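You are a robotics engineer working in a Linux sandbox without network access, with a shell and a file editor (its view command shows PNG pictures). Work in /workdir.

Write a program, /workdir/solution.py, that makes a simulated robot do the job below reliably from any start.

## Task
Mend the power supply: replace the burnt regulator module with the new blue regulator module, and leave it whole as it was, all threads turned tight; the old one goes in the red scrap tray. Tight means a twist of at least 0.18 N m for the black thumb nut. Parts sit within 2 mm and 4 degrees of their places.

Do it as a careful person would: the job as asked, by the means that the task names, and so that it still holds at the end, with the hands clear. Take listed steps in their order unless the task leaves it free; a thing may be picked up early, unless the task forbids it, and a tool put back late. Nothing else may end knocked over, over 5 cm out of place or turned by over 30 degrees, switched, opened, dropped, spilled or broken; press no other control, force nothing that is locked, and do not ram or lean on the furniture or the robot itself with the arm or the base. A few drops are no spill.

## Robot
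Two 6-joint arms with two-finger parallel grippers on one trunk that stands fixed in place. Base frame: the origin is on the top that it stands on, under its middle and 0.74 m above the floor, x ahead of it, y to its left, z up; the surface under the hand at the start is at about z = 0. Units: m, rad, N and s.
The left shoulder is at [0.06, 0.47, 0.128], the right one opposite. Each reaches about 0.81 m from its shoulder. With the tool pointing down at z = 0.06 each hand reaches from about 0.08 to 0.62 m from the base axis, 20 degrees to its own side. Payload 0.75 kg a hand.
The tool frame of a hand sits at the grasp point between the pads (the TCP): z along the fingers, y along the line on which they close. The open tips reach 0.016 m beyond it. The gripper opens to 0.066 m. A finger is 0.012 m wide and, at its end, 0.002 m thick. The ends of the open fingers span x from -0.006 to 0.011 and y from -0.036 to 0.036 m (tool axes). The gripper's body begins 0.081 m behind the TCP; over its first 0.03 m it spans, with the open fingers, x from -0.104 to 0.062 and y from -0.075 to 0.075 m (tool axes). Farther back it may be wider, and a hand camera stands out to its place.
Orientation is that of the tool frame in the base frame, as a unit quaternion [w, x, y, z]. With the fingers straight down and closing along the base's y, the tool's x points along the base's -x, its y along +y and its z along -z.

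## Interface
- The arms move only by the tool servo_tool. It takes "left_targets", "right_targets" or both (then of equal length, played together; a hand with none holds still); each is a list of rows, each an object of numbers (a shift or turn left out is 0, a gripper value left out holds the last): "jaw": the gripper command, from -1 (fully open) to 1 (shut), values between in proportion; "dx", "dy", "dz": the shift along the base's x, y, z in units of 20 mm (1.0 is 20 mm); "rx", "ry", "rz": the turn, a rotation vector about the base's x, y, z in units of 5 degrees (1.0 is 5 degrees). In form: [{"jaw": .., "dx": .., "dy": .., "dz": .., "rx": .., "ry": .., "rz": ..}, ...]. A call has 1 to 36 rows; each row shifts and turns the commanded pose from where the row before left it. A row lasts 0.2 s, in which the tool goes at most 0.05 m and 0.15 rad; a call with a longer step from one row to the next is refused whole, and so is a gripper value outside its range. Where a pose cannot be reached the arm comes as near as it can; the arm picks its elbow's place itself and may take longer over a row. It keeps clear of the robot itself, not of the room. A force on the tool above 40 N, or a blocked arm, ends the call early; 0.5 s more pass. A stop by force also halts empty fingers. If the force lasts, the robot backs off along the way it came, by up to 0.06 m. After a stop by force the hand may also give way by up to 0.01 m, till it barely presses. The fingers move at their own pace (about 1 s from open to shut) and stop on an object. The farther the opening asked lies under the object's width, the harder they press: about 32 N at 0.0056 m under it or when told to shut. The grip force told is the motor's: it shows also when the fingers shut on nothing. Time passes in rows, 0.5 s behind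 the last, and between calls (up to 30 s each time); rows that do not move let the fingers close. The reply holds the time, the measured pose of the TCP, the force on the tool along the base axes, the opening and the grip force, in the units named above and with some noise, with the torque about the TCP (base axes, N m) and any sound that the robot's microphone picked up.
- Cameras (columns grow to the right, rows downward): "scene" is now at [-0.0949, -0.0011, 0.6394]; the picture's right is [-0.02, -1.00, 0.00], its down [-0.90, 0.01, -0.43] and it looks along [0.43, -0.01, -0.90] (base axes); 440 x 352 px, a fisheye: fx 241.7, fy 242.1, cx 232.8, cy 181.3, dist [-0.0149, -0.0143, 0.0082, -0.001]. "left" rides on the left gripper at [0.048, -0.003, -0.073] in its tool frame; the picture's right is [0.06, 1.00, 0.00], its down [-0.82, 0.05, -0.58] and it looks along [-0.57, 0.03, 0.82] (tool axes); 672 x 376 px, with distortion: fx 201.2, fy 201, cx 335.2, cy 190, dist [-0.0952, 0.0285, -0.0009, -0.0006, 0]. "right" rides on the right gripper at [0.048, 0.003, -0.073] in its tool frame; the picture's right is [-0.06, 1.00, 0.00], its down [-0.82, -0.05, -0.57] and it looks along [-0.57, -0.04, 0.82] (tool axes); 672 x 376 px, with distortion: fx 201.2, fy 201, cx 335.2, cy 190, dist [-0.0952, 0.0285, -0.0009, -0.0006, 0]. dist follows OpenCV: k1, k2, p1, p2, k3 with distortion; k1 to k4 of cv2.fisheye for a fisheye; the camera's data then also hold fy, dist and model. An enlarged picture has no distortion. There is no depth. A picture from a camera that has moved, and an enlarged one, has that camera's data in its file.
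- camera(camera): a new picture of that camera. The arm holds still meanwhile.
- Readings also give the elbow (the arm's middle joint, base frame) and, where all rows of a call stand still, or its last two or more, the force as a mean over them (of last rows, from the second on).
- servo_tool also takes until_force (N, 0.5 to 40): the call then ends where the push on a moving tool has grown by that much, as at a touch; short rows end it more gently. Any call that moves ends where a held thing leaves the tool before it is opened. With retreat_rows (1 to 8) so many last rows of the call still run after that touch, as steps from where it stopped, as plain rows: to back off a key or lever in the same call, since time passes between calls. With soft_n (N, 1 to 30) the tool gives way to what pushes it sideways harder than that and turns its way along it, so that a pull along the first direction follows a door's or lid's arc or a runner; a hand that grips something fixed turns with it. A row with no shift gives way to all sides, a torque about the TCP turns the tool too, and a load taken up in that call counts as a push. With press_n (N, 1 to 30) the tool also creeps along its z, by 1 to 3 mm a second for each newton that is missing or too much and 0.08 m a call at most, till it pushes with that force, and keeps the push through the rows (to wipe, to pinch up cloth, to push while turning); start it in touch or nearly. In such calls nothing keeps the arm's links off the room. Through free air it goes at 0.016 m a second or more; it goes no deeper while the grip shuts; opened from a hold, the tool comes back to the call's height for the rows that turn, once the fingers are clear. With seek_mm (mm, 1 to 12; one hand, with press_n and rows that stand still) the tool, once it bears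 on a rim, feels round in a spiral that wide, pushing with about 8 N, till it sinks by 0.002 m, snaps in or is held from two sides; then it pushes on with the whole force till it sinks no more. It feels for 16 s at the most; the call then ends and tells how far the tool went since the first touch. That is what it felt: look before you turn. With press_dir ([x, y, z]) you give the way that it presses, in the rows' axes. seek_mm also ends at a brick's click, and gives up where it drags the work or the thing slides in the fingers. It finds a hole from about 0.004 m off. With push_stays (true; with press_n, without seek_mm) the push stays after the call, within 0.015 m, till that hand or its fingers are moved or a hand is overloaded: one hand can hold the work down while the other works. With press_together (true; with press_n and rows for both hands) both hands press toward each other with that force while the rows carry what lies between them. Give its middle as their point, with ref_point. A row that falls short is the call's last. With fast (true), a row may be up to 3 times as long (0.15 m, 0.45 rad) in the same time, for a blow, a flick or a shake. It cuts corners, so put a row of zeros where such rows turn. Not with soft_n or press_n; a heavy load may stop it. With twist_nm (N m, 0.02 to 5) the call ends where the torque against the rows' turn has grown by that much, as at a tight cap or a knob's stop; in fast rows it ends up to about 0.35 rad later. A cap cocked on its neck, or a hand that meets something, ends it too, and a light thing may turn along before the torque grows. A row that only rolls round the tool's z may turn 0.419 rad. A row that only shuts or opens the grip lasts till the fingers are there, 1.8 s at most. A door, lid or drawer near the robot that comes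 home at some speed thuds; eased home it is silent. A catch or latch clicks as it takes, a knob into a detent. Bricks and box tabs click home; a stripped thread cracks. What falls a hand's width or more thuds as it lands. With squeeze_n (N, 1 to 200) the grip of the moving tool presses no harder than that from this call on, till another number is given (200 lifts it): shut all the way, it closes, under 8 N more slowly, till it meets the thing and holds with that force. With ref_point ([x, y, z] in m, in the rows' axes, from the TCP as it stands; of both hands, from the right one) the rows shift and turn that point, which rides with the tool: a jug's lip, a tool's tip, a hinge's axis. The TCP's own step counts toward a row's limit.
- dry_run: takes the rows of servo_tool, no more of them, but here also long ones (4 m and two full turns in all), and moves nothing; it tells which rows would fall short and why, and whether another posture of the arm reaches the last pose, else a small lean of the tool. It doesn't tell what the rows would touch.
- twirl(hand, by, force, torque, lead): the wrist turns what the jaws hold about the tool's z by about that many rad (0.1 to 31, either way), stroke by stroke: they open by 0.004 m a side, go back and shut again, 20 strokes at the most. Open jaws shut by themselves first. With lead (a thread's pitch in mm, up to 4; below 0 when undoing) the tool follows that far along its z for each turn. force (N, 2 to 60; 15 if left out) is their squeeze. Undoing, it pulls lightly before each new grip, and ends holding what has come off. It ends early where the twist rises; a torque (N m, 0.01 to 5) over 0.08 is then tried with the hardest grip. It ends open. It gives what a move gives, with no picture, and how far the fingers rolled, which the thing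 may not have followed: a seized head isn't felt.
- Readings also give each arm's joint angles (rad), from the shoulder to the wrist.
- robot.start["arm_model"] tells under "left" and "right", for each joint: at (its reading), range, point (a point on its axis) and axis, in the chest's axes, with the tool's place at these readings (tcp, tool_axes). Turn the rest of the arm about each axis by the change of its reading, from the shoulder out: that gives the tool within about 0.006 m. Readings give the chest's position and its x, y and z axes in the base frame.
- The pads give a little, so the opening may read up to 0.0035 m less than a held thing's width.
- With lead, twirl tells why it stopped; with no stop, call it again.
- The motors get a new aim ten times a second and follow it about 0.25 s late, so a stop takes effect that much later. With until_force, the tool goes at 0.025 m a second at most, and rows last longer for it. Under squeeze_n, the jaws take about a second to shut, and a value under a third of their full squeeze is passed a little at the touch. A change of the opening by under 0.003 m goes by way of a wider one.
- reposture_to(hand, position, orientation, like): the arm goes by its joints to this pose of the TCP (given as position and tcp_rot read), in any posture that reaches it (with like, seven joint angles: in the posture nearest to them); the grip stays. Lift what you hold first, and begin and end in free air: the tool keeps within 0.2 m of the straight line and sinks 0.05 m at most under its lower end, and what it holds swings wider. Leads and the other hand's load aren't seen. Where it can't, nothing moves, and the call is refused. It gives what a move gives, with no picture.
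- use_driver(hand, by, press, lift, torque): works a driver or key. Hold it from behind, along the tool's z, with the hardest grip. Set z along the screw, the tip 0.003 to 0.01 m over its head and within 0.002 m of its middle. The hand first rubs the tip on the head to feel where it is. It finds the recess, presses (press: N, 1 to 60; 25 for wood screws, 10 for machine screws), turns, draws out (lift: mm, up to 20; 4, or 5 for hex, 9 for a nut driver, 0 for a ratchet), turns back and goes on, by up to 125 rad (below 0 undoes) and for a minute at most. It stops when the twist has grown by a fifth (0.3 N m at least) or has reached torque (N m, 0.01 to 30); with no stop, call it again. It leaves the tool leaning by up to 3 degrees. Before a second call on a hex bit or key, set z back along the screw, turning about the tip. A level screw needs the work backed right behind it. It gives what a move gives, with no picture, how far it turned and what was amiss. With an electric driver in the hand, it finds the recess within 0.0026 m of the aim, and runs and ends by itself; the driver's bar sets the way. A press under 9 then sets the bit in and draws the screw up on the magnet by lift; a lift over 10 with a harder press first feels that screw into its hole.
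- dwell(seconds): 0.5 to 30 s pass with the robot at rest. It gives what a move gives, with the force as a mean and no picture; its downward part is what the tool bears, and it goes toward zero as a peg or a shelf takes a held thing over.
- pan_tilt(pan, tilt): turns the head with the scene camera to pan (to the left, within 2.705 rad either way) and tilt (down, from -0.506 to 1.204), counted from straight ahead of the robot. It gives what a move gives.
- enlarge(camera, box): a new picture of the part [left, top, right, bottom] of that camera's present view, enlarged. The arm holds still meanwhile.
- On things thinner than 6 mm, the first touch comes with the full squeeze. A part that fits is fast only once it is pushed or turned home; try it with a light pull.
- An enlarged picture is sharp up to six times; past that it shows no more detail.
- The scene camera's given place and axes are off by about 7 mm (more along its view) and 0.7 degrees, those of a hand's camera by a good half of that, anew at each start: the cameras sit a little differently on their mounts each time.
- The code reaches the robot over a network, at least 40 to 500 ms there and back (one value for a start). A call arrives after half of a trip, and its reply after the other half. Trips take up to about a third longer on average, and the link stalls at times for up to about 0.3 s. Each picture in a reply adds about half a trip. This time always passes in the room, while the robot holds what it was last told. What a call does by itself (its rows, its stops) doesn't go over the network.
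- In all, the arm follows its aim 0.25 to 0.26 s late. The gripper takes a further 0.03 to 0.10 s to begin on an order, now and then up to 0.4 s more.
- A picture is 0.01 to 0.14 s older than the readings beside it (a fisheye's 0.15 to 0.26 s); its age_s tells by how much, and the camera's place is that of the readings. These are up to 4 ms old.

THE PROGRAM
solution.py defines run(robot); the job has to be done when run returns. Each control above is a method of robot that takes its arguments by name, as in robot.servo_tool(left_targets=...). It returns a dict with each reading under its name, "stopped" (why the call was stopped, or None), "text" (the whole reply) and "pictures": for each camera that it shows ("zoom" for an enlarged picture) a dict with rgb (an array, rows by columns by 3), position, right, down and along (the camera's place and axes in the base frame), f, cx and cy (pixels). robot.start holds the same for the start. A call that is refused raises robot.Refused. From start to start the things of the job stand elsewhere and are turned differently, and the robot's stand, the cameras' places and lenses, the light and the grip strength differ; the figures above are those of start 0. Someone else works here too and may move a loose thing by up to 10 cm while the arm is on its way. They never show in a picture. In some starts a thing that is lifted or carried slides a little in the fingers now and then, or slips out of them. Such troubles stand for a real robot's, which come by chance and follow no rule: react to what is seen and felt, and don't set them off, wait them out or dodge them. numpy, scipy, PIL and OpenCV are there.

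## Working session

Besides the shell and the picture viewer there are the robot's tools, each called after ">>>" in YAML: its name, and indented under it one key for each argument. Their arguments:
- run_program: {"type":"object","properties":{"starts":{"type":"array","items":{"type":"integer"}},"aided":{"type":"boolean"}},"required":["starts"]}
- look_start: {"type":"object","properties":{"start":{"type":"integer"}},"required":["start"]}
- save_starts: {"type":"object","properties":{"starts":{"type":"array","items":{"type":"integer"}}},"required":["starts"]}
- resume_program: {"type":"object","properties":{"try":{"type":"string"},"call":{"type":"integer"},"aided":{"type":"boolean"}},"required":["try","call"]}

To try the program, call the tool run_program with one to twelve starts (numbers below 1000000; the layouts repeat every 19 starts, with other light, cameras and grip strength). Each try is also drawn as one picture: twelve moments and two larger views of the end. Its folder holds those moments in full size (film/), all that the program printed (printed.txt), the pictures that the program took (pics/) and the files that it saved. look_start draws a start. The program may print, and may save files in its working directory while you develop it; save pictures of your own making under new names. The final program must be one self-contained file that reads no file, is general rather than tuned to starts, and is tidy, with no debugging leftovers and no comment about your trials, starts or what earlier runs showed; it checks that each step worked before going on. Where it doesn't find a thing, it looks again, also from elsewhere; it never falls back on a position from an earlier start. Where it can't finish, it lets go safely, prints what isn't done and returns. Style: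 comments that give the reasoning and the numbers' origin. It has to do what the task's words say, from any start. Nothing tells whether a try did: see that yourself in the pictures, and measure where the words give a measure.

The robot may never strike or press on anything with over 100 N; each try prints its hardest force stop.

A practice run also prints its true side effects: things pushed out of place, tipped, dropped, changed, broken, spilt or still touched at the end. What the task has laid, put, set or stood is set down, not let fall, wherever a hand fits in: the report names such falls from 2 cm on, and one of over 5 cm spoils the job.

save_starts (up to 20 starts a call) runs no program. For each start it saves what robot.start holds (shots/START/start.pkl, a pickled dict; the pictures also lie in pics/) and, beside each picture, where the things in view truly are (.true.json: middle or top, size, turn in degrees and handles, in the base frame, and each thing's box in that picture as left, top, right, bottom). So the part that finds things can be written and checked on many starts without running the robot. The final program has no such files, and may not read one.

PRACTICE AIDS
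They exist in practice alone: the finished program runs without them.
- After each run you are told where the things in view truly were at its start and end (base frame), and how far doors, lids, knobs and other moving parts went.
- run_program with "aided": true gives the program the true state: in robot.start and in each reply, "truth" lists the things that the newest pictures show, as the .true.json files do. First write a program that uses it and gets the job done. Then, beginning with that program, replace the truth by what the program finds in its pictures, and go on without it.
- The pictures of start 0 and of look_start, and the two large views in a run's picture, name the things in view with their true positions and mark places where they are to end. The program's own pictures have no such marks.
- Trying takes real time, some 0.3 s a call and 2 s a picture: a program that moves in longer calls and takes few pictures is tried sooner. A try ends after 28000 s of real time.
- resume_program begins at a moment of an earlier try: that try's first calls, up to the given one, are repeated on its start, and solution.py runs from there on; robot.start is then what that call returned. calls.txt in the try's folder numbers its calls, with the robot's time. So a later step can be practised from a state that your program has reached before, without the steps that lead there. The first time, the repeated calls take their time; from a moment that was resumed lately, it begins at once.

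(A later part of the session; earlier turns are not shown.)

```bash
cd /workdir && cat src/c_parts.py src/d_arm.py
```

```text
# ---------------------------------------------------------------- the parts
# All sizes (mm) and colours were measured in the hand camera's pictures.

BLACK, WHITE, STEEL, BRASS = (43, 42, 42), (175, 178, 178), (143, 147, 149), (190, 150, 65)
BEIGE, RED, GREEN, BLUE = (195, 195, 180), (150, 55, 55), (50, 105, 75), (25, 70, 130)

# The supply's frame lies on the table under its middle, x along its length, towards the socket.
COVER_TOP = 73 * MM
STUDS = (shift(58 * MM), shift(-58 * MM))
STUD_TOP = 84 * MM
SEAT = shift(27 * MM, 0, 18 * MM)  # a module's frame when it is plugged in
SOCKET_TOP = 25 * MM
CHASSIS = Solid(
    box(-78, 78, -53, 53, 0, 6, STEEL), box(-74, 74, -49, 49, 6, 12.5, (150, 118, 76)),
    box(-46.3, 0.2, -1.4, 43.3, 12.5, 53.8, (81, 83, 83)), box(-46.5, 0.4, 12.3, 29.6, 50, 54, WHITE),
    box(-33, -11, -6.2, -1.4, 19, 44, (150, 120, 40)), box(-5.6, 5.6, -39.6, -28.4, 12.5, 20, BLACK),
    rod(-26, -29, 12.3, 12.5, 49.7, (45, 55, 95)), rod(-26, -29, 9.6, 49, 49.9, WHITE),
    box(2, 46, -5, 5, 12.5, 25, WHITE), box(10, 44, 7, 14, 12.5, 33, (75, 115, 175)),
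    *[rod(x, 0, 5.7, 12.5, 70, BRASS, 6) for x in (-58, 58)],
    *[rod(x, 0, 3, 70, 83.5, STEEL, 10) for x in (-58, 58)])
COVER = Solid(box(-78, 78, -53, 53, 8.5, 73, BEIGE), box(-22, 22, -7, 7, 73, 97, BLACK))
VENT_CENTRES = [(8 * MM * i, y) for i in range(-6, 7) for y in (-32 * MM, 32 * MM)]
VENTS = np.vstack([outline(rectangle(x - 2 * MM, x + 2 * MM, y - 10 * MM, y + 10 * MM, COVER_TOP), DARKER, 4 * MM)
                   for x, y in VENT_CENTRES])
NUT = Solid(rod(0, 0, 6, 0, 5, BLACK, 12), rod(0, 0, 12.3, 5, 12.2, BLACK, 36),
            [rod(0, 0, 12.3, 12.2, 13, BLACK, 36)[0], *rod(0, 0, 11.4, 12.2, 13, BLACK, 36)[1:]],  # the chamfer
            rod(0, 0, 3.3, 12, 13.05, (12, 12, 12), 16), spacing=2 * MM)
TRAY_FLOOR = 4 * MM
TRAY = Solid(box(-47, 47, -39, 39, 0, 4, (130, 50, 50)), box(-50, -47, -42, 42, 0, 28, RED),
             box(47, 50, -42, 42, 0, 28, RED), box(-47, 47, -42, -39, 0, 28, RED), box(-47, 47, 39, 42, 0, 28, RED))


def module_solid(board, capacitor, sink):
    """A regulator module: z up from the end of its tab, x across it, y towards the heat sink."""
    return Solid(box(-15, 9, -0.8, 0.8, 0, 8, (150, 130, 70)), box(-19, 19, -0.8, 0.8, 8, 46, board),
                 box(-15, 15, -5.1, -0.8, 28, 44, (50, 48, 48)), box(-17, 17, 0.8, 3.3, 15, 46, sink),
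                 *[rod(x, 19, 4, -5.1, -0.8, capacitor, 12, axis=1) for x in (-10, 0, 10)],
                 *[box(x - 0.7, x + 0.7, 3.3, 15.3, 15, 46, sink) for x in np.linspace(-16.2, 16.2, 7)],
                 spacing=1.5 * MM)


NEW_MODULE = module_solid(GREEN, (200, 160, 55), BLUE)
OLD_MODULE = module_solid((58, 54, 42), BLACK, BLACK)
# Which way is down when a module lies still. On its side it leans on the board's edge and a fin.
FACE_UP, FACE_DOWN, ON_SIDE, ON_OTHER_SIDE, ON_HEAD = (0, 1, 0), (0, -1, 0), (14.5, 2.1, 0), (-14.5, 2.1, 0), (0, 0, 1)
MODULE_DOWNS = (FACE_UP, FACE_DOWN, ON_SIDE, ON_OTHER_SIDE, ON_HEAD)
UPRIGHT = (0, 0, -1)
STRESS = np.float32([1, 1, 2])  # greenness varies about half as much as the other tints do


class Thing:
    """A part of the job, the ways it can lie, and where it was last known to be."""

    def __init__(self, name, solid, downs=(UPRIGHT,), symmetry=1):
        self.name, self.solid, self.symmetry = name, solid, symmetry
        self.rests = [self.resting(down) for down in downs]
        self.radius = norm(solid.corners - solid.middle).max()
        self.pose = None
        self.front = np.zeros(3)  # its x axis when last seen, to tell alike ends apart
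        self.mount = None  # its pose on the chassis, while it is part of the supply

    def resting(self, down):
        """The thing's pose when it lies over the origin with a direction of its own pointing down."""
        pose = frame(axes=Rotation.align_vectors([UPRIGHT], [down])[0].as_matrix())
        x, y, _ = place(pose, self.solid.middle)
        return shift(-x, -y, -place(pose, self.solid.corners)[:, 2].min()) @ pose

    def lies(self, down):
        """Whether it lies with a direction of its own pointing down."""
        return self.pose[2, :3] @ unit(np.array(down)) < -np.cos(20 * DEG)

    def likeness(self, view, pose, others):
        """How well its drawing agrees with a picture, from 1 down."""
        pixels = view.project(place(pose, self.solid.corners))
        pixels = np.dstack(np.meshgrid(*np.linspace(pixels.min(0), pixels.max(0), 36).T)).reshape(-1, 2)
        pixels = pixels[view.shows(pixels)]
        seen = view.beside_mat()[tuple(pixels.astype(int).T[::-1])] * STRESS
        drawn = (tint(draw_on(view.eye, view.rays(pixels), [(self.solid, pose), *others])[1]) - tint(TABLE)) * STRESS
        return 2 * np.nansum(seen * drawn) / (np.nansum(seen ** 2 + drawn ** 2) + 1e-9)

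    def matches(self, view, image, start, half, yaws, detail, count):
        """Scored poses within half (m) of a pose, by matching drawings with a bird's-eye view."""
        cell, border, found = self.radius / detail, round(1.2 * detail), []
        size = 2 * border + 1
        centre = place(start, self.solid.middle)
        centre[2] = 0.8 * place(start, self.solid.corners)[:, 2].max()
        flat = view.flatten(frame(centre), (half + border * cell,) * 2, cell, image)
        spread = cv2.boxFilter((flat * flat).sum(2), -1, (size, size), normalize=False)[border:-border, border:-border]
        grid = np.moveaxis(np.indices((size, size))[::-1] - border, 0, 2).reshape(-1, 2) * cell
        rays = unit(np.insert(grid, 2, 0, 1) + centre - view.eye)
        for yaw in yaws * DEG:
            pose = frame(centre) @ spin(z=yaw) @ frame(-centre) @ start
            drawing = tint(self.solid.cast(pose, view.eye, rays)[1]) - tint(TABLE)
            drawing = cv2.GaussianBlur(drawing.reshape(size, size, 3) * STRESS, (0, 0), 0.6)
            # Like a correlation, but a match in contrast counts too.
            scores = 2 * cv2.matchTemplate(flat, drawing, cv2.TM_CCORR) / (spread + (drawing ** 2).sum())
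            for _ in range(count):
                _, score, _, at = cv2.minMaxLoc(scores)
                found.append((score, shift(*(np.array(at) - len(scores) // 2) * cell) @ pose))
                cv2.circle(scores, at, detail, -1, -1)
        return found

    def guesses(self, view, centre, half, count=3):
        """The likeliest poses within half (m) of a point, however the thing lies."""
        image, yaws = np.nan_to_num(view.beside_mat()) * STRESS, np.arange(0, 359 / self.symmetry, 12)
        found = [match for rest in self.rests
                 for match in self.matches(view, image, shift(*centre[:2]) @ rest, half, yaws, 14, count)]
        best = []
        for score, pose in sorted(found, key=lambda match: -match[0]):
            middle = place(pose, self.solid.middle)
            if len(best) < count and all(norm(middle - place(other, self.solid.middle)) > self.radius for _, other in best):
                best.append((score, pose))
        return best

    def polish(self, view, guess):
        """A guess made good to about a millimetre, from where the edges can be fitted."""
        image = np.nan_to_num(view.beside_mat()) * STRESS
        return max(self.matches(view, image, guess, 6 * MM, np.arange(-8, 9, 2), 40, 1), key=lambda match: match[0])[1]


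def vent_edges(view, pose, others):
    """The outlines of the vents that neither the handle, the fingers nor other parts hide."""
    points = place(pose, VENTS[:, :3])
    depth, _ = draw_on(view.eye, unit(points - view.eye), [(COVER, pose), *others])
    return VENTS[(depth > norm(points - view.eye) - MM) & ~behind_fingers(view, points)]


def find_cover(view, guess, others=()):
    """The cover's pose by its two rows of vents, from a guess within 3 cm and 12 degrees."""
    pattern = np.zeros((91, 117), np.float32)
    for x, y in np.round(np.array(VENT_CENTRES) / MM).astype(int):
        pattern[35 + y:56 + y, 56 + x:61 + x] = 1
    best, image = (-1, None), np.where(finger_mask(view), 0, tone(view.rgb).mean(2))
    for yaw in np.arange(-12, 13, 3) * DEG:
        plane = guess @ spin(z=yaw) @ shift(z=COVER_TOP)
        grey = view.flatten(plane, (0.1, 0.085), MM, image)
        dents = cv2.morphologyEx(grey, cv2.MORPH_BLACKHAT, np.ones((1, 9), np.uint8))
        dents = np.where(dents < 0.7, np.minimum(dents, 0.2), 0).astype(np.float32)
        _, score, _, (x, y) = cv2.minMaxLoc(cv2.matchTemplate(dents, pattern, cv2.TM_CCOEFF_NORMED))
        if score > best[0]:
            best = (score, plane @ shift((x - 42) * MM, (y - 40) * MM, -COVER_TOP))

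    def fit_from(starts, *reaches):
        fits = [Fit([view], start, lambda view, pose: vent_edges(view, pose, others), np.array(reaches) * MM)
                for start in starts]
        return max(fits, key=lambda fit: 2 * fit.matched - fit.expected)

    fit = fit_from((best[1], guess), 3, 2, 1)
    for span in (5, 1):  # the pattern repeats, so try its neighbours too
        fit = fit_from([fit.pose @ shift(k * 8 * MM) for k in range(-span, span + 1)], 1, 0.5)
    fit.score = 2 * fit.share
    return fit if fit.share > 0.85 and fit.matched > 100 else None

# ---------------------------------------------------------------- the arm

FULL_OPENING = 66 * MM
# Friction lets each joint rest anywhere in a band round its command: the measured half widths (rad).
BAND = np.array([2, 15, 6, 2, 3, 2]) * 1e-3
SAG = np.array([0, 0.045, 0.03, 0, 0, 0])
STILL = {"dx": 0.0}


class Arm:
    """One arm and its camera. Poses are true ones: the joints' zero errors are allowed for."""

    def __init__(self, robot, side):
        start = robot.start
        self.robot, self.side = robot, side
        self.chain = Chain(start["arm_model"][side], frame(start["chest position"], square(start["chest axes"])))
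        self.lens = start["pictures"][side]
        self.zero = np.zeros(6)
        self.note(start)
        self.told_mount = self.mount = inverse(self.chain.pose(self.reading)) @ camera_pose(self.lens)
        self.bias = np.zeros(6)
        self.forget_command()
        self.sightings = []

    def note(self, reply):
        """Take in a reply. The tool's pose is read more finely than the joints are."""
        self.reply = reply
        w, x, y, z = reply[self.side + "_tcp_rot"]
        pose = frame(reply[self.side + "_position"], Rotation.from_quat([x, y, z, w]).as_matrix())
        coarse = np.array(reply[self.side + "_joint angles"])[Chain.MOVING]
        fine = self.chain.solve(pose, coarse)
        self.reading = coarse if fine is None else fine
        self.opening = reply[self.side + "_gripper_width"]
        self.grip_force = reply[self.side + "_grasp_force"]
        self.force = np.array(reply[self.side + "_wrist_force"])
        self.twist = -np.array(reply[self.side + "_wrist_torque"]) @ pose[:3, 2]  # against a roll about z
        self.torque = np.array(reply[self.side + "_wrist_torque"])  #D
        self.snapped = "snap" in reply["text"]
        return reply

    @property
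    def joints(self):
        return self.reading + self.zero

    @property
    def pose(self):
        return self.chain.pose(self.joints)

    def posture(self, pose, margin=0.04):
        """Elbow-up joint angles for a pose, or None if it is out of comfortable reach."""
        out = pose[:3, 3] - 0.2 * pose[:3, 2] - self.chain.points[1]
        if norm(out) > 0.598:  # the wrist, 0.2 m behind the TCP, gets 0.606 m from the shoulder
            return None
        waist = np.arctan2(out[1], out[0]) * self.chain.axes[0, 2]
        seed = np.array([waist, 0.2, 1.3, 0, 1.6, 0])
        seed[5] = turn_vector(inverse(self.chain.pose(seed)) @ pose)[2] * self.roll_sign
        joints = self.chain.solve(pose, seed)
        if joints is not None and joints[4] < 0:  # the same pose with the wrist bent the usual way
            joints = self.chain.solve(pose, joints * (1, 1, 1, 1, -1, 1) + (0, 0, 0, np.pi, 0, np.pi))
        if joints is None:
            return None
        joints = (joints + np.pi) % (2 * np.pi) - np.pi
        reading = joints - self.zero
        inside = ((reading > self.chain.low + margin) & (reading < self.chain.high - margin)).all()
        # Bent farther, the wrist would bring the gripper's bracket or its rail against the forearm.
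        bent = 0.3 < joints[4] < (2.1 if abs(joints[5]) < 1.7 else 1.83)
        return joints if inside and bent else None

    # ---- moving

    def rows(self, commands):
        """servo_tool's rows for a series of joint commands."""
        rows, last = [], self.chain.pose(self.command)
        for self.command in commands:
            pose = self.chain.pose(self.command)
            step = gap(last, pose)
            count = int(max(norm(step[:3]) / 0.048, norm(step[3:]) / 0.145)) + 1
            values = np.r_[step[:3] / 0.02, step[3:] / (5 * DEG)] / count
            rows += [dict(zip(("dx", "dy", "dz", "rx", "ry", "rz"), map(float, values))) for _ in range(count)]
            last = pose
        return rows

    def play(self, rows, **options):
        """Run rows; returns why they were stopped, or None."""
        for first in range(0, len(rows), 36):
            reply = self.note(self.robot.servo_tool(**{self.side + "_targets": rows[first:first + 36]}, **options))
            if reply["stopped"]:
                self.forget_command()
                return reply["stopped"]
        return None

    def forget_command(self):
        """After a stop the command lies about where the arm is."""
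        self.command, self.way, self.anchored = self.reading, np.zeros(6), False

    def anchor(self):
        """Rows are steps from the last command; this move on the spot makes that command known."""
        self.command, self.way = self.reading + self.sag(self.joints) + self.bias, np.zeros(6)
        pose = self.chain.pose(self.command)
        x, y, z, w = Rotation.from_matrix(pose[:3, :3]).as_quat().tolist()
        like = np.insert(self.command, 2, 0).tolist()
        self.note(self.robot.reposture_to(hand=self.side, position=pose[:3, 3].tolist(), orientation=[w, x, y, z], like=like))
        self.anchored = True

    def sag(self, joints):
        """What the commands need to carry the arm's own weight."""
        _, points, ways = self.chain.links(joints)
        return SAG * np.cross(ways, points[4] - points)[:, 2]

    def commands(self, path):
        """Commands that lead each joint by its sag and friction, so that it follows a joint path."""
        commands, turned_at = [], self.joints
        for joints in path:
            moving = np.abs(joints - turned_at) > 2e-3
            self.way = np.where(moving, np.sign(joints - turned_at), self.way)
            turned_at = np.where(moving, joints, turned_at)
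            commands.append(joints - self.zero + self.sag(joints) + self.bias + self.way * BAND)
        return commands

    def follow(self, path, free=True, **options):
        """Follow a joint path. In free air, what the arm falls short by is allowed for from then on."""
        before = self.joints
        stopped = self.play(self.rows(self.commands(path)) + [STILL], **options)
        if free and not stopped:
            self.bias += 0.7 * (path[-1] - self.joints) * ((np.abs(self.joints - before) > 3e-3) | (BAND < 0.01))
        return stopped

    def line(self, goal, stride=0.02, start=None):
        """The joint path of a straight move, in strides of that length (m) for each row."""
        joints = self.joints if start is None else start
        origin = self.chain.pose(joints)
        step = gap(origin, goal)
        count = int(max(norm(step[:3]) / stride, norm(step[3:]) / min(0.12, 8 * stride))) + 1
        path = []
        for k in range(1, count + 1):
            joints = self.chain.solve(between(origin, goal, k / count), joints)
            if joints is None:
                raise Trouble("a pose on the way is out of reach")
            path.append(joints)
        return path

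    def swing(self, goal, start=None):
        """The joint path to a posture, straight in the joints and eased at both ends."""
        start = self.joints if start is None else start
        step = gap(self.chain.pose(start), self.chain.pose(goal))
        count = int(1.3 * max(norm(step[:3]) / 0.04, norm(step[3:]) / 0.14, np.abs(goal - start).max() / 0.14)) + 2
        parts = np.arange(1, count + 1) / count
        parts = 0.5 * parts + 0.25 * (1 - np.cos(np.pi * parts))
        return [start + part * (goal - start) for part in parts]

    def move(self, goal, stride=0.02, **options):
        return self.follow(self.line(goal, stride), **options)

    def trim(self, goal, way=(0, 0, -1), within=0.3 * MM, tries=14):
        """Nudge the tool sideways onto the line through a pose near by. Returns what is left (m).

        The shoulder, whose friction is by far the greatest, stays where it is. Its command
        twitches inside its band, for the robot ignores steps under 1.5 mm.
        """
        way = unit(np.array(way, float))
        weights = np.zeros((6, 6))
        weights[:3, :3], weights[3:, 3:] = np.eye(3) - 0.85 * np.outer(way, way), 0.04 * np.eye(3)
        for attempt in range(tries + 1):
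            pose, jacobian = self.chain.jacobian(self.joints)
            error = gap(pose, goal)
            error[:3] -= way * (error[:3] @ way)
            if attempt == tries or norm(error[:3]) < within * (1 + attempt / tries) and norm(error[3:]) < 0.7 * DEG:
                return norm(error[:3])
            step = np.insert(np.linalg.lstsq(weights @ np.delete(jacobian, 1, 1), weights @ error)[0], 1, 0)
            turning = np.where(np.abs(step) > 7e-4, np.sign(step), self.way)
            command = self.command + 0.6 * step + 0.5 * (turning - self.way) * BAND
            self.bias += 0.3 * step
            self.way = turning
            twitch = np.array([0, -0.009 * (self.way[1] or 1), 0, 0, 0, 0])
            if self.play(self.rows([command + twitch, command]) + [STILL]):
                raise Trouble("the hand was stopped")

    def relax(self):
        """Rows that put the shoulder's command in the middle of its band, so that it does not creep."""
        rows = self.rows([self.command - self.way * BAND * (0, 1, 0, 0, 0, 0)])
        self.way = self.way * (1, 0, 1, 1, 1, 1)
        return rows

    def roll_rows(self, angle, stride=0.4):
        """Rows that turn the last joint alone, by an angle about the tool's z."""
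        pose = self.chain.pose(self.command)
        count = int(abs(angle) / stride) + 1
        step = pose[:3, 2] * angle / count / (5 * DEG)
        self.command = self.command + np.r_[np.zeros(5), angle * self.roll_sign]
        self.way = np.r_[self.way[:5], np.sign(angle * self.roll_sign)]
        return [dict(zip(("rx", "ry", "rz"), map(float, step))) for _ in range(count)]

    def roll_to(self, angle, stride=0.4, **options):
        """Turn the last joint to an angle about the tool's z; returns why it was stopped, or None."""
        return self.play(self.roll_rows(angle - self.command[5] * self.roll_sign, stride), **options)

    @property
    def roll_sign(self):
        return np.sign(self.chain.axes[5] @ self.chain.tool[:3, 2])

    def jaws(self, opening, **options):
        self.play([{"jaw": float(np.clip(1 - 2 * opening / FULL_OPENING, -1, 1))}], **options)
        return self.opening

    # ---- seeing

    def look(self, points=None, margin=0.01):
        """An enlarged picture that takes in some points and a margin (m) round them."""
        lens = self.lens
        size = np.array(lens["rgb"].shape[1::-1])
        low, high = np.zeros(2), size
        if points is not None:
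            local = place(inverse(self.pose @ self.mount), points)
            local[:, 2] = np.maximum(local[:, 2], np.maximum(0.5 * norm(local[:, :2]), 0.01))
            matrix = np.array([[lens["f"], 0, lens["cx"]], [0, lens["fy"], lens["cy"]], [0, 0, 1]])
            pixels = cv2.projectPoints(local, np.zeros(3), np.zeros(3), matrix, np.array(lens["dist"], float))[0][:, 0]
            pad = margin * lens["f"] / local[:, 2].mean()
            half = np.maximum(np.ptp(pixels, axis=0) / 2 + pad, size / 12)  # sharp up to six times
            half = np.minimum(half, size / 2)
            middle = np.clip((pixels.min(0) + pixels.max(0)) / 2, half, size - half)
            low, high = middle - half, middle + half
        picture = self.robot.enlarge(camera=self.side, box=[int(v) for v in (*low, *high)])["pictures"]["zoom"]
        reading = self.chain.solve(camera_pose(picture) @ inverse(self.told_mount), self.reading)
        if reading is not None:
            self.reading = reading
        return View(picture, self.pose @ self.mount, self.pose, self.reading, self.opening)

    # ---- calibrating

    def sight_fingers(self):
        """Find the camera's true place on the hand from the two fingertips."""
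        edges = finger_edges(self.opening)
        view = self.look(place(self.pose, edges[:, :3]), 8 * MM)

        def fit_from(guess):
            return Fit([view], guess, lambda *_: edges, np.array([4, 2.5, 1.5, 0.6, 0.3]) * MM,
                       (5 * MM,) * 3 + (0.2 * DEG,) * 3)

        starts = itertools.product((0, -4, 4, -8, 8, -12, 12), (0, -4, 4, -8, 8), (0, -6, 6))
        best = max((fit_from(view.tool @ shift(*np.array(start) * MM)) for start in starts), key=lambda fit: fit.share)
        best = fit_from(best.pose)
        if best.share > 0.85:
            self.sight(best, None)
        return best.share > 0.85

    def sight(self, fit, name):
        """Keep a fit of a thing that stands on the table (or of the fingers) for calibrate."""
        spread = np.linalg.inv(fit.stiffness + np.eye(6)) + np.diag(np.square([0.15 * MM] * 3 + [0.08 * DEG] * 3))
        view = fit.views[0]
        self.sightings.append((name, view.joints, inverse(view.pose) @ fit.pose,
                               np.linalg.cholesky(np.linalg.inv(spread)).T))

    def calibrate(self):
        """Solve for the joints' zeros and the camera's mount; returns the poses of the things seen."""
        starts = {name: self.chain.pose(joints + self.zero) @ self.mount @ seen
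                  for name, joints, seen, _ in self.sightings if name}
        names = list(starts)

        def misses(x):
            mount = self.told_mount @ nudge(x[6:12])
            things = dict(zip(names, x[12:].reshape(-1, 3)))
            # Expected errors, from the robot's description: 2 degrees a joint, 4 mm and 0.4 degrees at the camera.
            result = [x[:6] / (2 * DEG), x[6:9] / (4 * MM), x[9:12] / (0.4 * DEG)]
            for name, joints, seen, weight in self.sightings:
                model = inverse(self.chain.pose(joints + x[:6])) @ standing(*things[name]) if name else np.eye(4)
                miss = inverse(mount @ seen) @ model
                result.append(weight @ np.r_[miss[:3, 3], turn_vector(miss)])
            return np.concatenate(result)

        error = inverse(self.told_mount) @ self.mount
        x = np.r_[self.zero, error[:3, 3], turn_vector(error),
                  np.ravel([(*starts[n][:2, 3], heading(starts[n])) for n in names])]
        x = least_squares(misses, x, x_scale=0.01, max_nfev=8).x
        solution = least_squares(misses, x, x_scale=0.01, loss="cauchy", f_scale=3, max_nfev=8)
        x = solution.x
        self.zero, self.mount = x[:6], self.told_mount @ nudge(x[6:12])
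        self.misfit = solution.fun[12:].reshape(-1, 6)
        return {name: standing(*values) for name, values in zip(names, x[12:].reshape(-1, 3))}
```

```bash
cd /workdir && cat src/e_bench.py; sed -n 1,230p src/f_hand.py
```

```text
# ---------------------------------------------------------------- the bench

def bare_mat(view, doubt):
    """The pixels that show bare mat, at least doubt (an angle) away from anything else."""
    brightness, blueness, greenness = np.moveaxis(view.beside_mat(), 2, 0)
    # Shadows keep the mat's hue within these bounds, and darken it by up to a half.
    mat = (np.abs(blueness) < 0.12) & (np.abs(greenness) < 0.04) & (brightness > -0.9)
    mat = cv2.morphologyEx(mat.astype(np.uint8), cv2.MORPH_OPEN, np.ones((5, 5), np.uint8))
    size = 2 * round(doubt * view.f) + 1
    return cv2.erode(mat, cv2.getStructuringElement(cv2.MORPH_ELLIPSE, (size, size))) > 0


class Bench:
    """How high the things on the bench may reach, cell by cell.

    Wherever a camera sees bare mat, all the air along its ray is free. What no ray has
    cleared counts as solid.
    """

    CELL = 4 * MM
    CORNER = np.array([-0.2, -0.28, 0])
    SHAPE = (220, 215, 75)

    def __init__(self, views):
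        cells = np.moveaxis(np.indices(self.SHAPE[:2]), 0, 2) * self.CELL + self.CORNER[:2]
        heights = np.full(self.SHAPE[:2], np.inf)
        masks = [bare_mat(view, (0.9 if view.tool is None else 0.3) * DEG) for view in views]
        for level in np.arange(0, 0.1, self.CELL):
            for view, mask in zip(views, masks):
                rest = np.nonzero(np.isinf(heights))
                pixels = view.project(np.insert(cells[rest], 2, level, 1))
                column, row = np.clip(pixels, 0, np.array(mask.shape[::-1]) - 1).round().astype(int).T
                heights[rest] = np.where(mask[row, column] & view.shows(pixels), level, np.inf)
        # The cards in their rack stand 0.09 m high; only the leaflets, which lean back at about
        # 60 degrees, rise above that.
        inland = cv2.distanceTransform((heights > 0).astype(np.uint8), cv2.DIST_L2, 5) * self.CELL
        heights = np.minimum(heights, np.clip(1.9 * inland, 0.09, 0.27))
        self.heights = cv2.morphologyEx(heights.astype(np.float32), cv2.MORPH_CLOSE, np.ones((2, 2), np.uint8))
        self.heights[norm(cells) < 0.04] = 1  # the head's mast

    def footprint(self, points, margin=0.0):
        mask = np.zeros(self.SHAPE[:2], np.uint8)
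        cells = ((points - self.CORNER)[:, 1::-1] / self.CELL).round().astype(np.int32)
        cv2.fillConvexPoly(mask, cv2.convexHull(cells), 1)
        return cv2.dilate(mask, np.ones((2 * round(margin / self.CELL) + 1,) * 2, np.uint8)) > 0

    def forget(self, thing):
        """Take a thing that has been recognised off the map: its own shape is known better."""
        self.heights[self.footprint(place(thing.pose, thing.solid.corners), 8 * MM)] = 0


class Space:
    """The distance (up to 4 cm) from any point to the bench's map and some things on it."""

    def __init__(self, bench, things):
        heights = bench.heights.copy()
        for thing in things:
            for bottom, top, _ in thing.solid.parts:
                corners = place(thing.pose, np.vstack([bottom, top]))
                heights = np.maximum(heights, bench.footprint(corners) * corners[:, 2].max())
        level = np.array([cv2.distanceTransform((heights <= (k + 0.25) * Bench.CELL).astype(np.uint8), cv2.DIST_L2, 5)
                          for k in range(Bench.SHAPE[2])])
        self.level = level[0] * Bench.CELL
        level = np.minimum(level, 10) ** 2
        self.field = level.copy()
        for k in range(1, 10):
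            np.minimum(self.field[k:], level[:-k] + k * k, out=self.field[k:])

    @staticmethod
    def cells(points):
        return np.clip(((points - Bench.CORNER) / Bench.CELL).round().astype(int), 0, np.array(Bench.SHAPE) - 1).T

    def clearance(self, points):
        x, y, z = self.cells(points)
        return np.sqrt(self.field[z, x, y].min()) * Bench.CELL

    def room(self, points):
        """The distance on the mat from each point to the nearest thing."""
        x, y, _ = self.cells(points)
        return self.level[x, y]


def block(low, high, spacing=13 * MM):
    """Points on the surface of a box."""
    axes = [np.linspace(a, b, int((b - a) / spacing) + 2) for a, b in zip(low, high)]
    points = np.array(list(itertools.product(*axes)))
    return points[(np.isclose(points, low) | np.isclose(points, high)).any(1)]


def hull(solid):
    return block(solid.corners.min(0), solid.corners.max(0))


# The gripper's body in the tool frame: rail, camera, bracket and motor (mm).
HAND_BODY = np.vstack([block(np.array(low) * MM, np.array(high) * MM) for low, high in (
    ((-28, -75, -98), (28, 75, -62)), ((28, -12, -90), (62, 12, -62)),
    ((-104, -25, -135), (-25, 25, -84)), ((-35, -35, -235), (35, 35, -95)))])


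def hand_points(opening):
    fingers = [finger_corners(opening, side).reshape(3, 4, 3) for side in (-1, 1)]
    along = [np.linspace(finger[k], finger[k + 1], 6).reshape(-1, 3) for finger in fingers for k in (0, 1)]
    return np.vstack([HAND_BODY, *along])


# ---------------------------------------------------------------- finding, taking and setting down

# The middle of the pads' contact, in the tool frame: the fingertips lie 3.5 mm off the tool's axis.
PAD = np.array([3.5, 0, 10]) * MM
SLACK = 14 * MM  # how much wider than a thing the fingers open for it
BACK = 35 * MM  # from this far back the camera sees a thing between the fingers
# The arm stays within the width of its own foot, since a wall may stand beside that.
ELBOW_LIMIT, HAND_LIMIT = 0.495, 0.535


class Grip:
    """A way to hold a thing: the tool's pose in the thing's frame, and the width between the pads."""

    def __init__(self, point, closing, pointing, width, squeeze=200, pad=PAD):
        closing, pointing = unit(np.array(closing, float)), unit(np.array(pointing, float))
        self.pose = frame(np.array(point) * MM, np.c_[np.cross(closing, pointing), closing, pointing]) @ shift(*-pad)
        self.width, self.squeeze, self.opening = width * MM, squeeze, width * MM + SLACK


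def best_of(fits):
    return max(filter(None, fits), key=lambda fit: fit.score, default=None)


class Worker:
    """The left arm at the bench: it finds things, moves clear of them, takes them and sets them down."""

    def __init__(self, robot, things):
        self.robot, self.things = robot, things
        self.arm = Arm(robot, "left")
        self.shoulder = self.arm.chain.points[1]
        self.middle = standing(0.3, 0.2, self.outward(np.array([0.3, 0.2])), 0.22) @ DOWN
        self.head_lens = robot.start["pictures"]["scene"]
        self.bench, self.head, self.views = None, None, []
        self.held = self.grip = self.in_hand = None

    # ---- moving clear of things

    def space(self, *leaving):
        return Space(self.bench, [thing for thing in self.things
                                  if thing.pose is not None and thing not in (*leaving, self.held)])

    def outward(self, point):
        """The direction from the shoulder to a point, as an angle."""
        return np.arctan2(*(point[:2] - self.shoulder[:2])[::-1])

    def upright(self, point, roll=0.0):
        """The tool pointing down at a point, its last joint turned by an angle about the tool's z."""
        return frame(point) @ spin(z=self.outward(point)) @ DOWN @ spin(z=roll + self.arm.zero[5] * self.arm.roll_sign)

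    def body(self, opening):
        """Points all over the hand and what it holds, in the tool frame."""
        if self.held:
            return np.vstack([hand_points(self.arm.opening), place(self.in_hand, hull(self.held.solid))])
        return hand_points(opening)

    def clearance(self, space, joints, points):
        """How far some points of the tool frame, and the forearm, keep from everything."""
        pose, links, _ = self.arm.chain.links(joints)
        points = np.vstack([place(pose, points), np.linspace(links[2], links[4], 8) - (0, 0, 0.04)])
        beyond = max(links[2, 1] - ELBOW_LIMIT, points[:, 1].max() - HAND_LIMIT)
        # The mat's height is known well, so 3 mm above it are as good as 8 mm beside a thing.
        return min(space.clearance(points), points[:, 2].min() + 5 * MM, 0.022 - 3 * beyond)

    def room_for(self, space, pose, opening, back=BACK):
        """The hand's clearance at a pose and on the way in along its fingers; below 0 if out of reach."""
        points, least = hand_points(opening), np.inf
        if space.clearance(place(pose, points)) == 0:
            return 0.0
        for distance in (0, back):
            joints = self.arm.posture(pose @ shift(z=-distance))
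            least = min(least, -1.0 if joints is None else self.clearance(space, joints, points))
            if least <= 0:
                break
        return least

    def raised(self, pose, height):
        """The posture above a pose, drawn in or out a little where the arm's reach needs it."""
        way = self.outward(pose[:3, 3])
        for slide in (0, -0.03, 0.03, -0.06, 0.06, -0.1, 0.1, 0.15):
            above = shift(slide * np.cos(way), slide * np.sin(way), max(0, height - pose[2, 3])) @ pose
            joints = self.arm.posture(above)
            if joints is not None and self.arm.chain.links(joints)[1][2, 1] < ELBOW_LIMIT:
                return above
        raise Trouble("no posture above a pose")

    def travel(self, goal):
        """Go to a pose in free air by the lowest clear way: up, across and down."""
        arm, space = self.arm, self.space()
        points = self.body(arm.opening)
        if arm.posture(goal) is None:
            raise Trouble("a pose is out of reach")
        ends = [self.clearance(space, joints, points) for joints in (arm.joints, arm.posture(goal))]
        ways = []
        for via, height in itertools.product(([], [arm.posture(self.middle)]), (0, 0.06, 0.09, 0.12, 0.15, 0.18, 0.21, 0.25)):
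            try:
                up = arm.line(self.raised(arm.pose, height))
                across = up[-1:]
                for joints in (*via, arm.posture(self.raised(goal, height))):
                    across += arm.swing(joints, across[-1])
                down = arm.line(goal, start=across[-1])
            except Trouble:
                continue
            # Swings are quick and loose, so they need more room than the straight moves at the ends.
            needs = (min(0.01, ends[0] - 2 * MM), 0.022, min(0.01, ends[1] - 2 * MM))
            spare = min(self.clearance(space, joints, points) - need
                        for path, need in zip((up, across, down), needs) for joints in path)
            ways.append((spare, up + across + down))
            if spare >= 0:
                break
        spare, path = max(ways, key=lambda way: way[0], default=(-1, None))
        log('travel', len(ways), len(path or ()), round(spare / MM))  #D
        if spare < -0.01:
            raise Trouble("no clear way for the hand")
        self.go(path)

    def swing_to(self, goal):
        """Swing to a pose high above the things, for which no map is needed; False if out of reach."""
        joints = self.arm.posture(goal)
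        if joints is None or self.arm.chain.links(joints)[1][2, 1] > ELBOW_LIMIT:
            return False
        self.go(self.arm.swing(joints))
        self.arm.play([STILL])
        return True

    def go(self, path, **options):
        stopped = self.arm.follow(path, **options)
        self.check_hold()
        if stopped:
            raise Trouble(f"the hand was stopped: {stopped}")

    def move(self, goal, stride=0.01, **options):
        self.go(self.arm.line(goal, stride), **options)

    def line_up(self, goal, way, distance, within=0.4 * MM):
        """Stop a distance (m) short of a pose, exactly on the line that leads to it along a direction."""
        before = shift(*-distance * np.array(way)) @ goal
        self.move(before, 0.006)
        self.arm.trim(before, way, within)
        self.check_hold()

    # ---- finding

    def head_view(self, points=None):
        """A picture from the head: of the bench's left half, or enlarged round some points."""
        box = [80, 20, 380, 320]
        if points is not None:
            pixels = self.head.project(points) - self.head.centre
            radius = norm(pixels)[:, None]  # the lens is close to an equidistant fisheye
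            lens = self.head_lens
            pixels = pixels / radius * lens["f"] * np.arctan(radius / self.head.f) + (lens["cx"], lens["cy"])
            size = lens["rgb"].shape[1::-1]
            box = [int(v) for v in (*np.maximum(pixels.min(0), 0), *np.minimum(pixels.max(0), size))]
        picture = self.robot.enlarge(camera="scene", box=box)["pictures"]["zoom"]
        return View(picture, camera_pose(picture))

    def open_wide(self):
        if not self.held and self.arm.opening < FULL_OPENING - 5 * MM:
            self.arm.jaws(FULL_OPENING)

    def survey(self):
        """Map the bench anew, from the head and from stations spread over the hand's reach."""
        arm, views = self.arm, []
        if self.bench:
            self.travel(self.middle)
        self.open_wide()
        for x, y, lean, roll in ((0.3, 0.15, -0.25, 1.57), (0.26, 0, -0.25, 1.57), (0.12, 0.13, -0.25, 1.57),
                                 (0.12, 0.13, 0, 0), (0.26, 0, 0, 0), (0.38, 0.1, 0, 0), (0.38, 0.1, -0.5, 2.6),
                                 (0.36, 0.3, -0.5, 2.6), (0.36, 0.3, -0.25, 1.57), (0.34, 0.4, 0, 0)):
            station = standing(x, y, self.outward(np.array([x, y])), 0.22) @ spin(y=lean) @ DOWN @ spin(z=roll)
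            if self.swing_to(shift(z=0.05 * bool(self.held)) @ station):
                views.append(arm.look())
        self.head = self.head_view()
        self.bench = Bench([self.head, *views])
        for thing in self.things:
            if thing.pose is not None and thing is not self.held:
                self.bench.forget(thing)
        self.views = views + [self.head_view(rectangle(x, x + 0.32, y, y + 0.32, 0))
                              for x in (-0.05, 0.2) for y in (-0.1, 0.17)]
        log('survey', len(views))  #D
        dump('survey', head=vd(self.head), views=[vd(v) for v in self.views], heights=self.bench.heights.copy())  #D

    def vantages(self, point, distance):
        """Poses from which the camera has a clear look at a point, the nearest first."""
        arm, space, found = self.arm, self.space(), []
        points = self.body(FULL_OPENING)
        # The picture is free of the fingers 14 degrees off the tool's axis; a held cover leaves only its sides free.
        wide = self.held and self.held.solid is COVER
        asides, leans = ((-42 * DEG, 42 * DEG), (0, -0.2)) if wide else ((0,), (0, -0.35, 0.35, -0.7, 0.6))
        for aside, lean, roll in itertools.product(asides, leans, np.arange(-3, 4) * 0.8):
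            ray = turn((aside, 0, 0)) @ turn((0, -14 * DEG, 0))[:, 2] * distance / np.cos(aside)
            sight = arm.mount[:3, 3] + np.outer((0, 0.65, 1), ray)
            pose = spin(z=self.outward(point)) @ spin(y=lean) @ DOWN @ spin(z=roll)
            pose[:3, 3] = point - place(pose, sight[2])
            joints = arm.posture(pose)
            if joints is not None and self.clearance(space, joints, points) > 0.02 and space.clearance(place(pose, sight[:2])) > 0.01:
                found.append((np.abs(joints - arm.joints).max() + 3 * abs(lean), pose))
        poses = []
        for _, pose in sorted(found, key=lambda pair: pair[0]):
            if all(norm(gap(pose, other)[3:]) > 1 for other in poses):
                poses.append(pose)
        return poses

    def neighbours(self, thing, pose):
        return [(other.solid, other.pose) for other in self.things if other is not thing and other.pose is not None
                and (other is self.held or norm(other.pose[:3, 3] - pose[:3, 3]) < other.radius + thing.radius + 0.02)]

    def look_at(self, thing, pose, margin=0.012):
        self.arm.play([STILL])
        view = self.arm.look(place(pose, thing.solid.corners), margin)
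        self.check_hold()
        if self.held:
            self.held.pose = view.tool @ self.in_hand
        return view

    def measure(self, thing, view, guess, leeway=(0.02, 0.02, 0.5 * MM, 0.5 * DEG, 0.5 * DEG, 0.4), axes=np.eye(3)):
        """Fit a thing to a picture from a near guess; None unless the picture bears it out."""
        others = self.neighbours(thing, guess)
        if thing.solid is COVER:
            fit = find_cover(view, guess, [pair for pair in others if pair[0] is not CHASSIS])
            log('  fit cover', fit and (fit.matched, fit.expected, mmdeg(gap(guess, fit.pose))))  #D
            sketch(view, thing, fit.pose if fit else guess, [], VENTS)  #D
            return fit
        fit = Fit([view], guess, lambda view, pose: thing.solid.edges(view, pose, others),
                  np.array([4, 2.5, 1.5, 0.8, 0.5]) * MM, leeway, axes)
        likeness = thing.likeness(view, fit.pose, others)
        log('  fit', thing.name, fit.matched, round(fit.share, 2), round(likeness, 2), mmdeg(gap(guess, fit.pose)))  #D
        sketch(view, thing, fit.pose, others)  #D
        fit.score = fit.share + likeness
```

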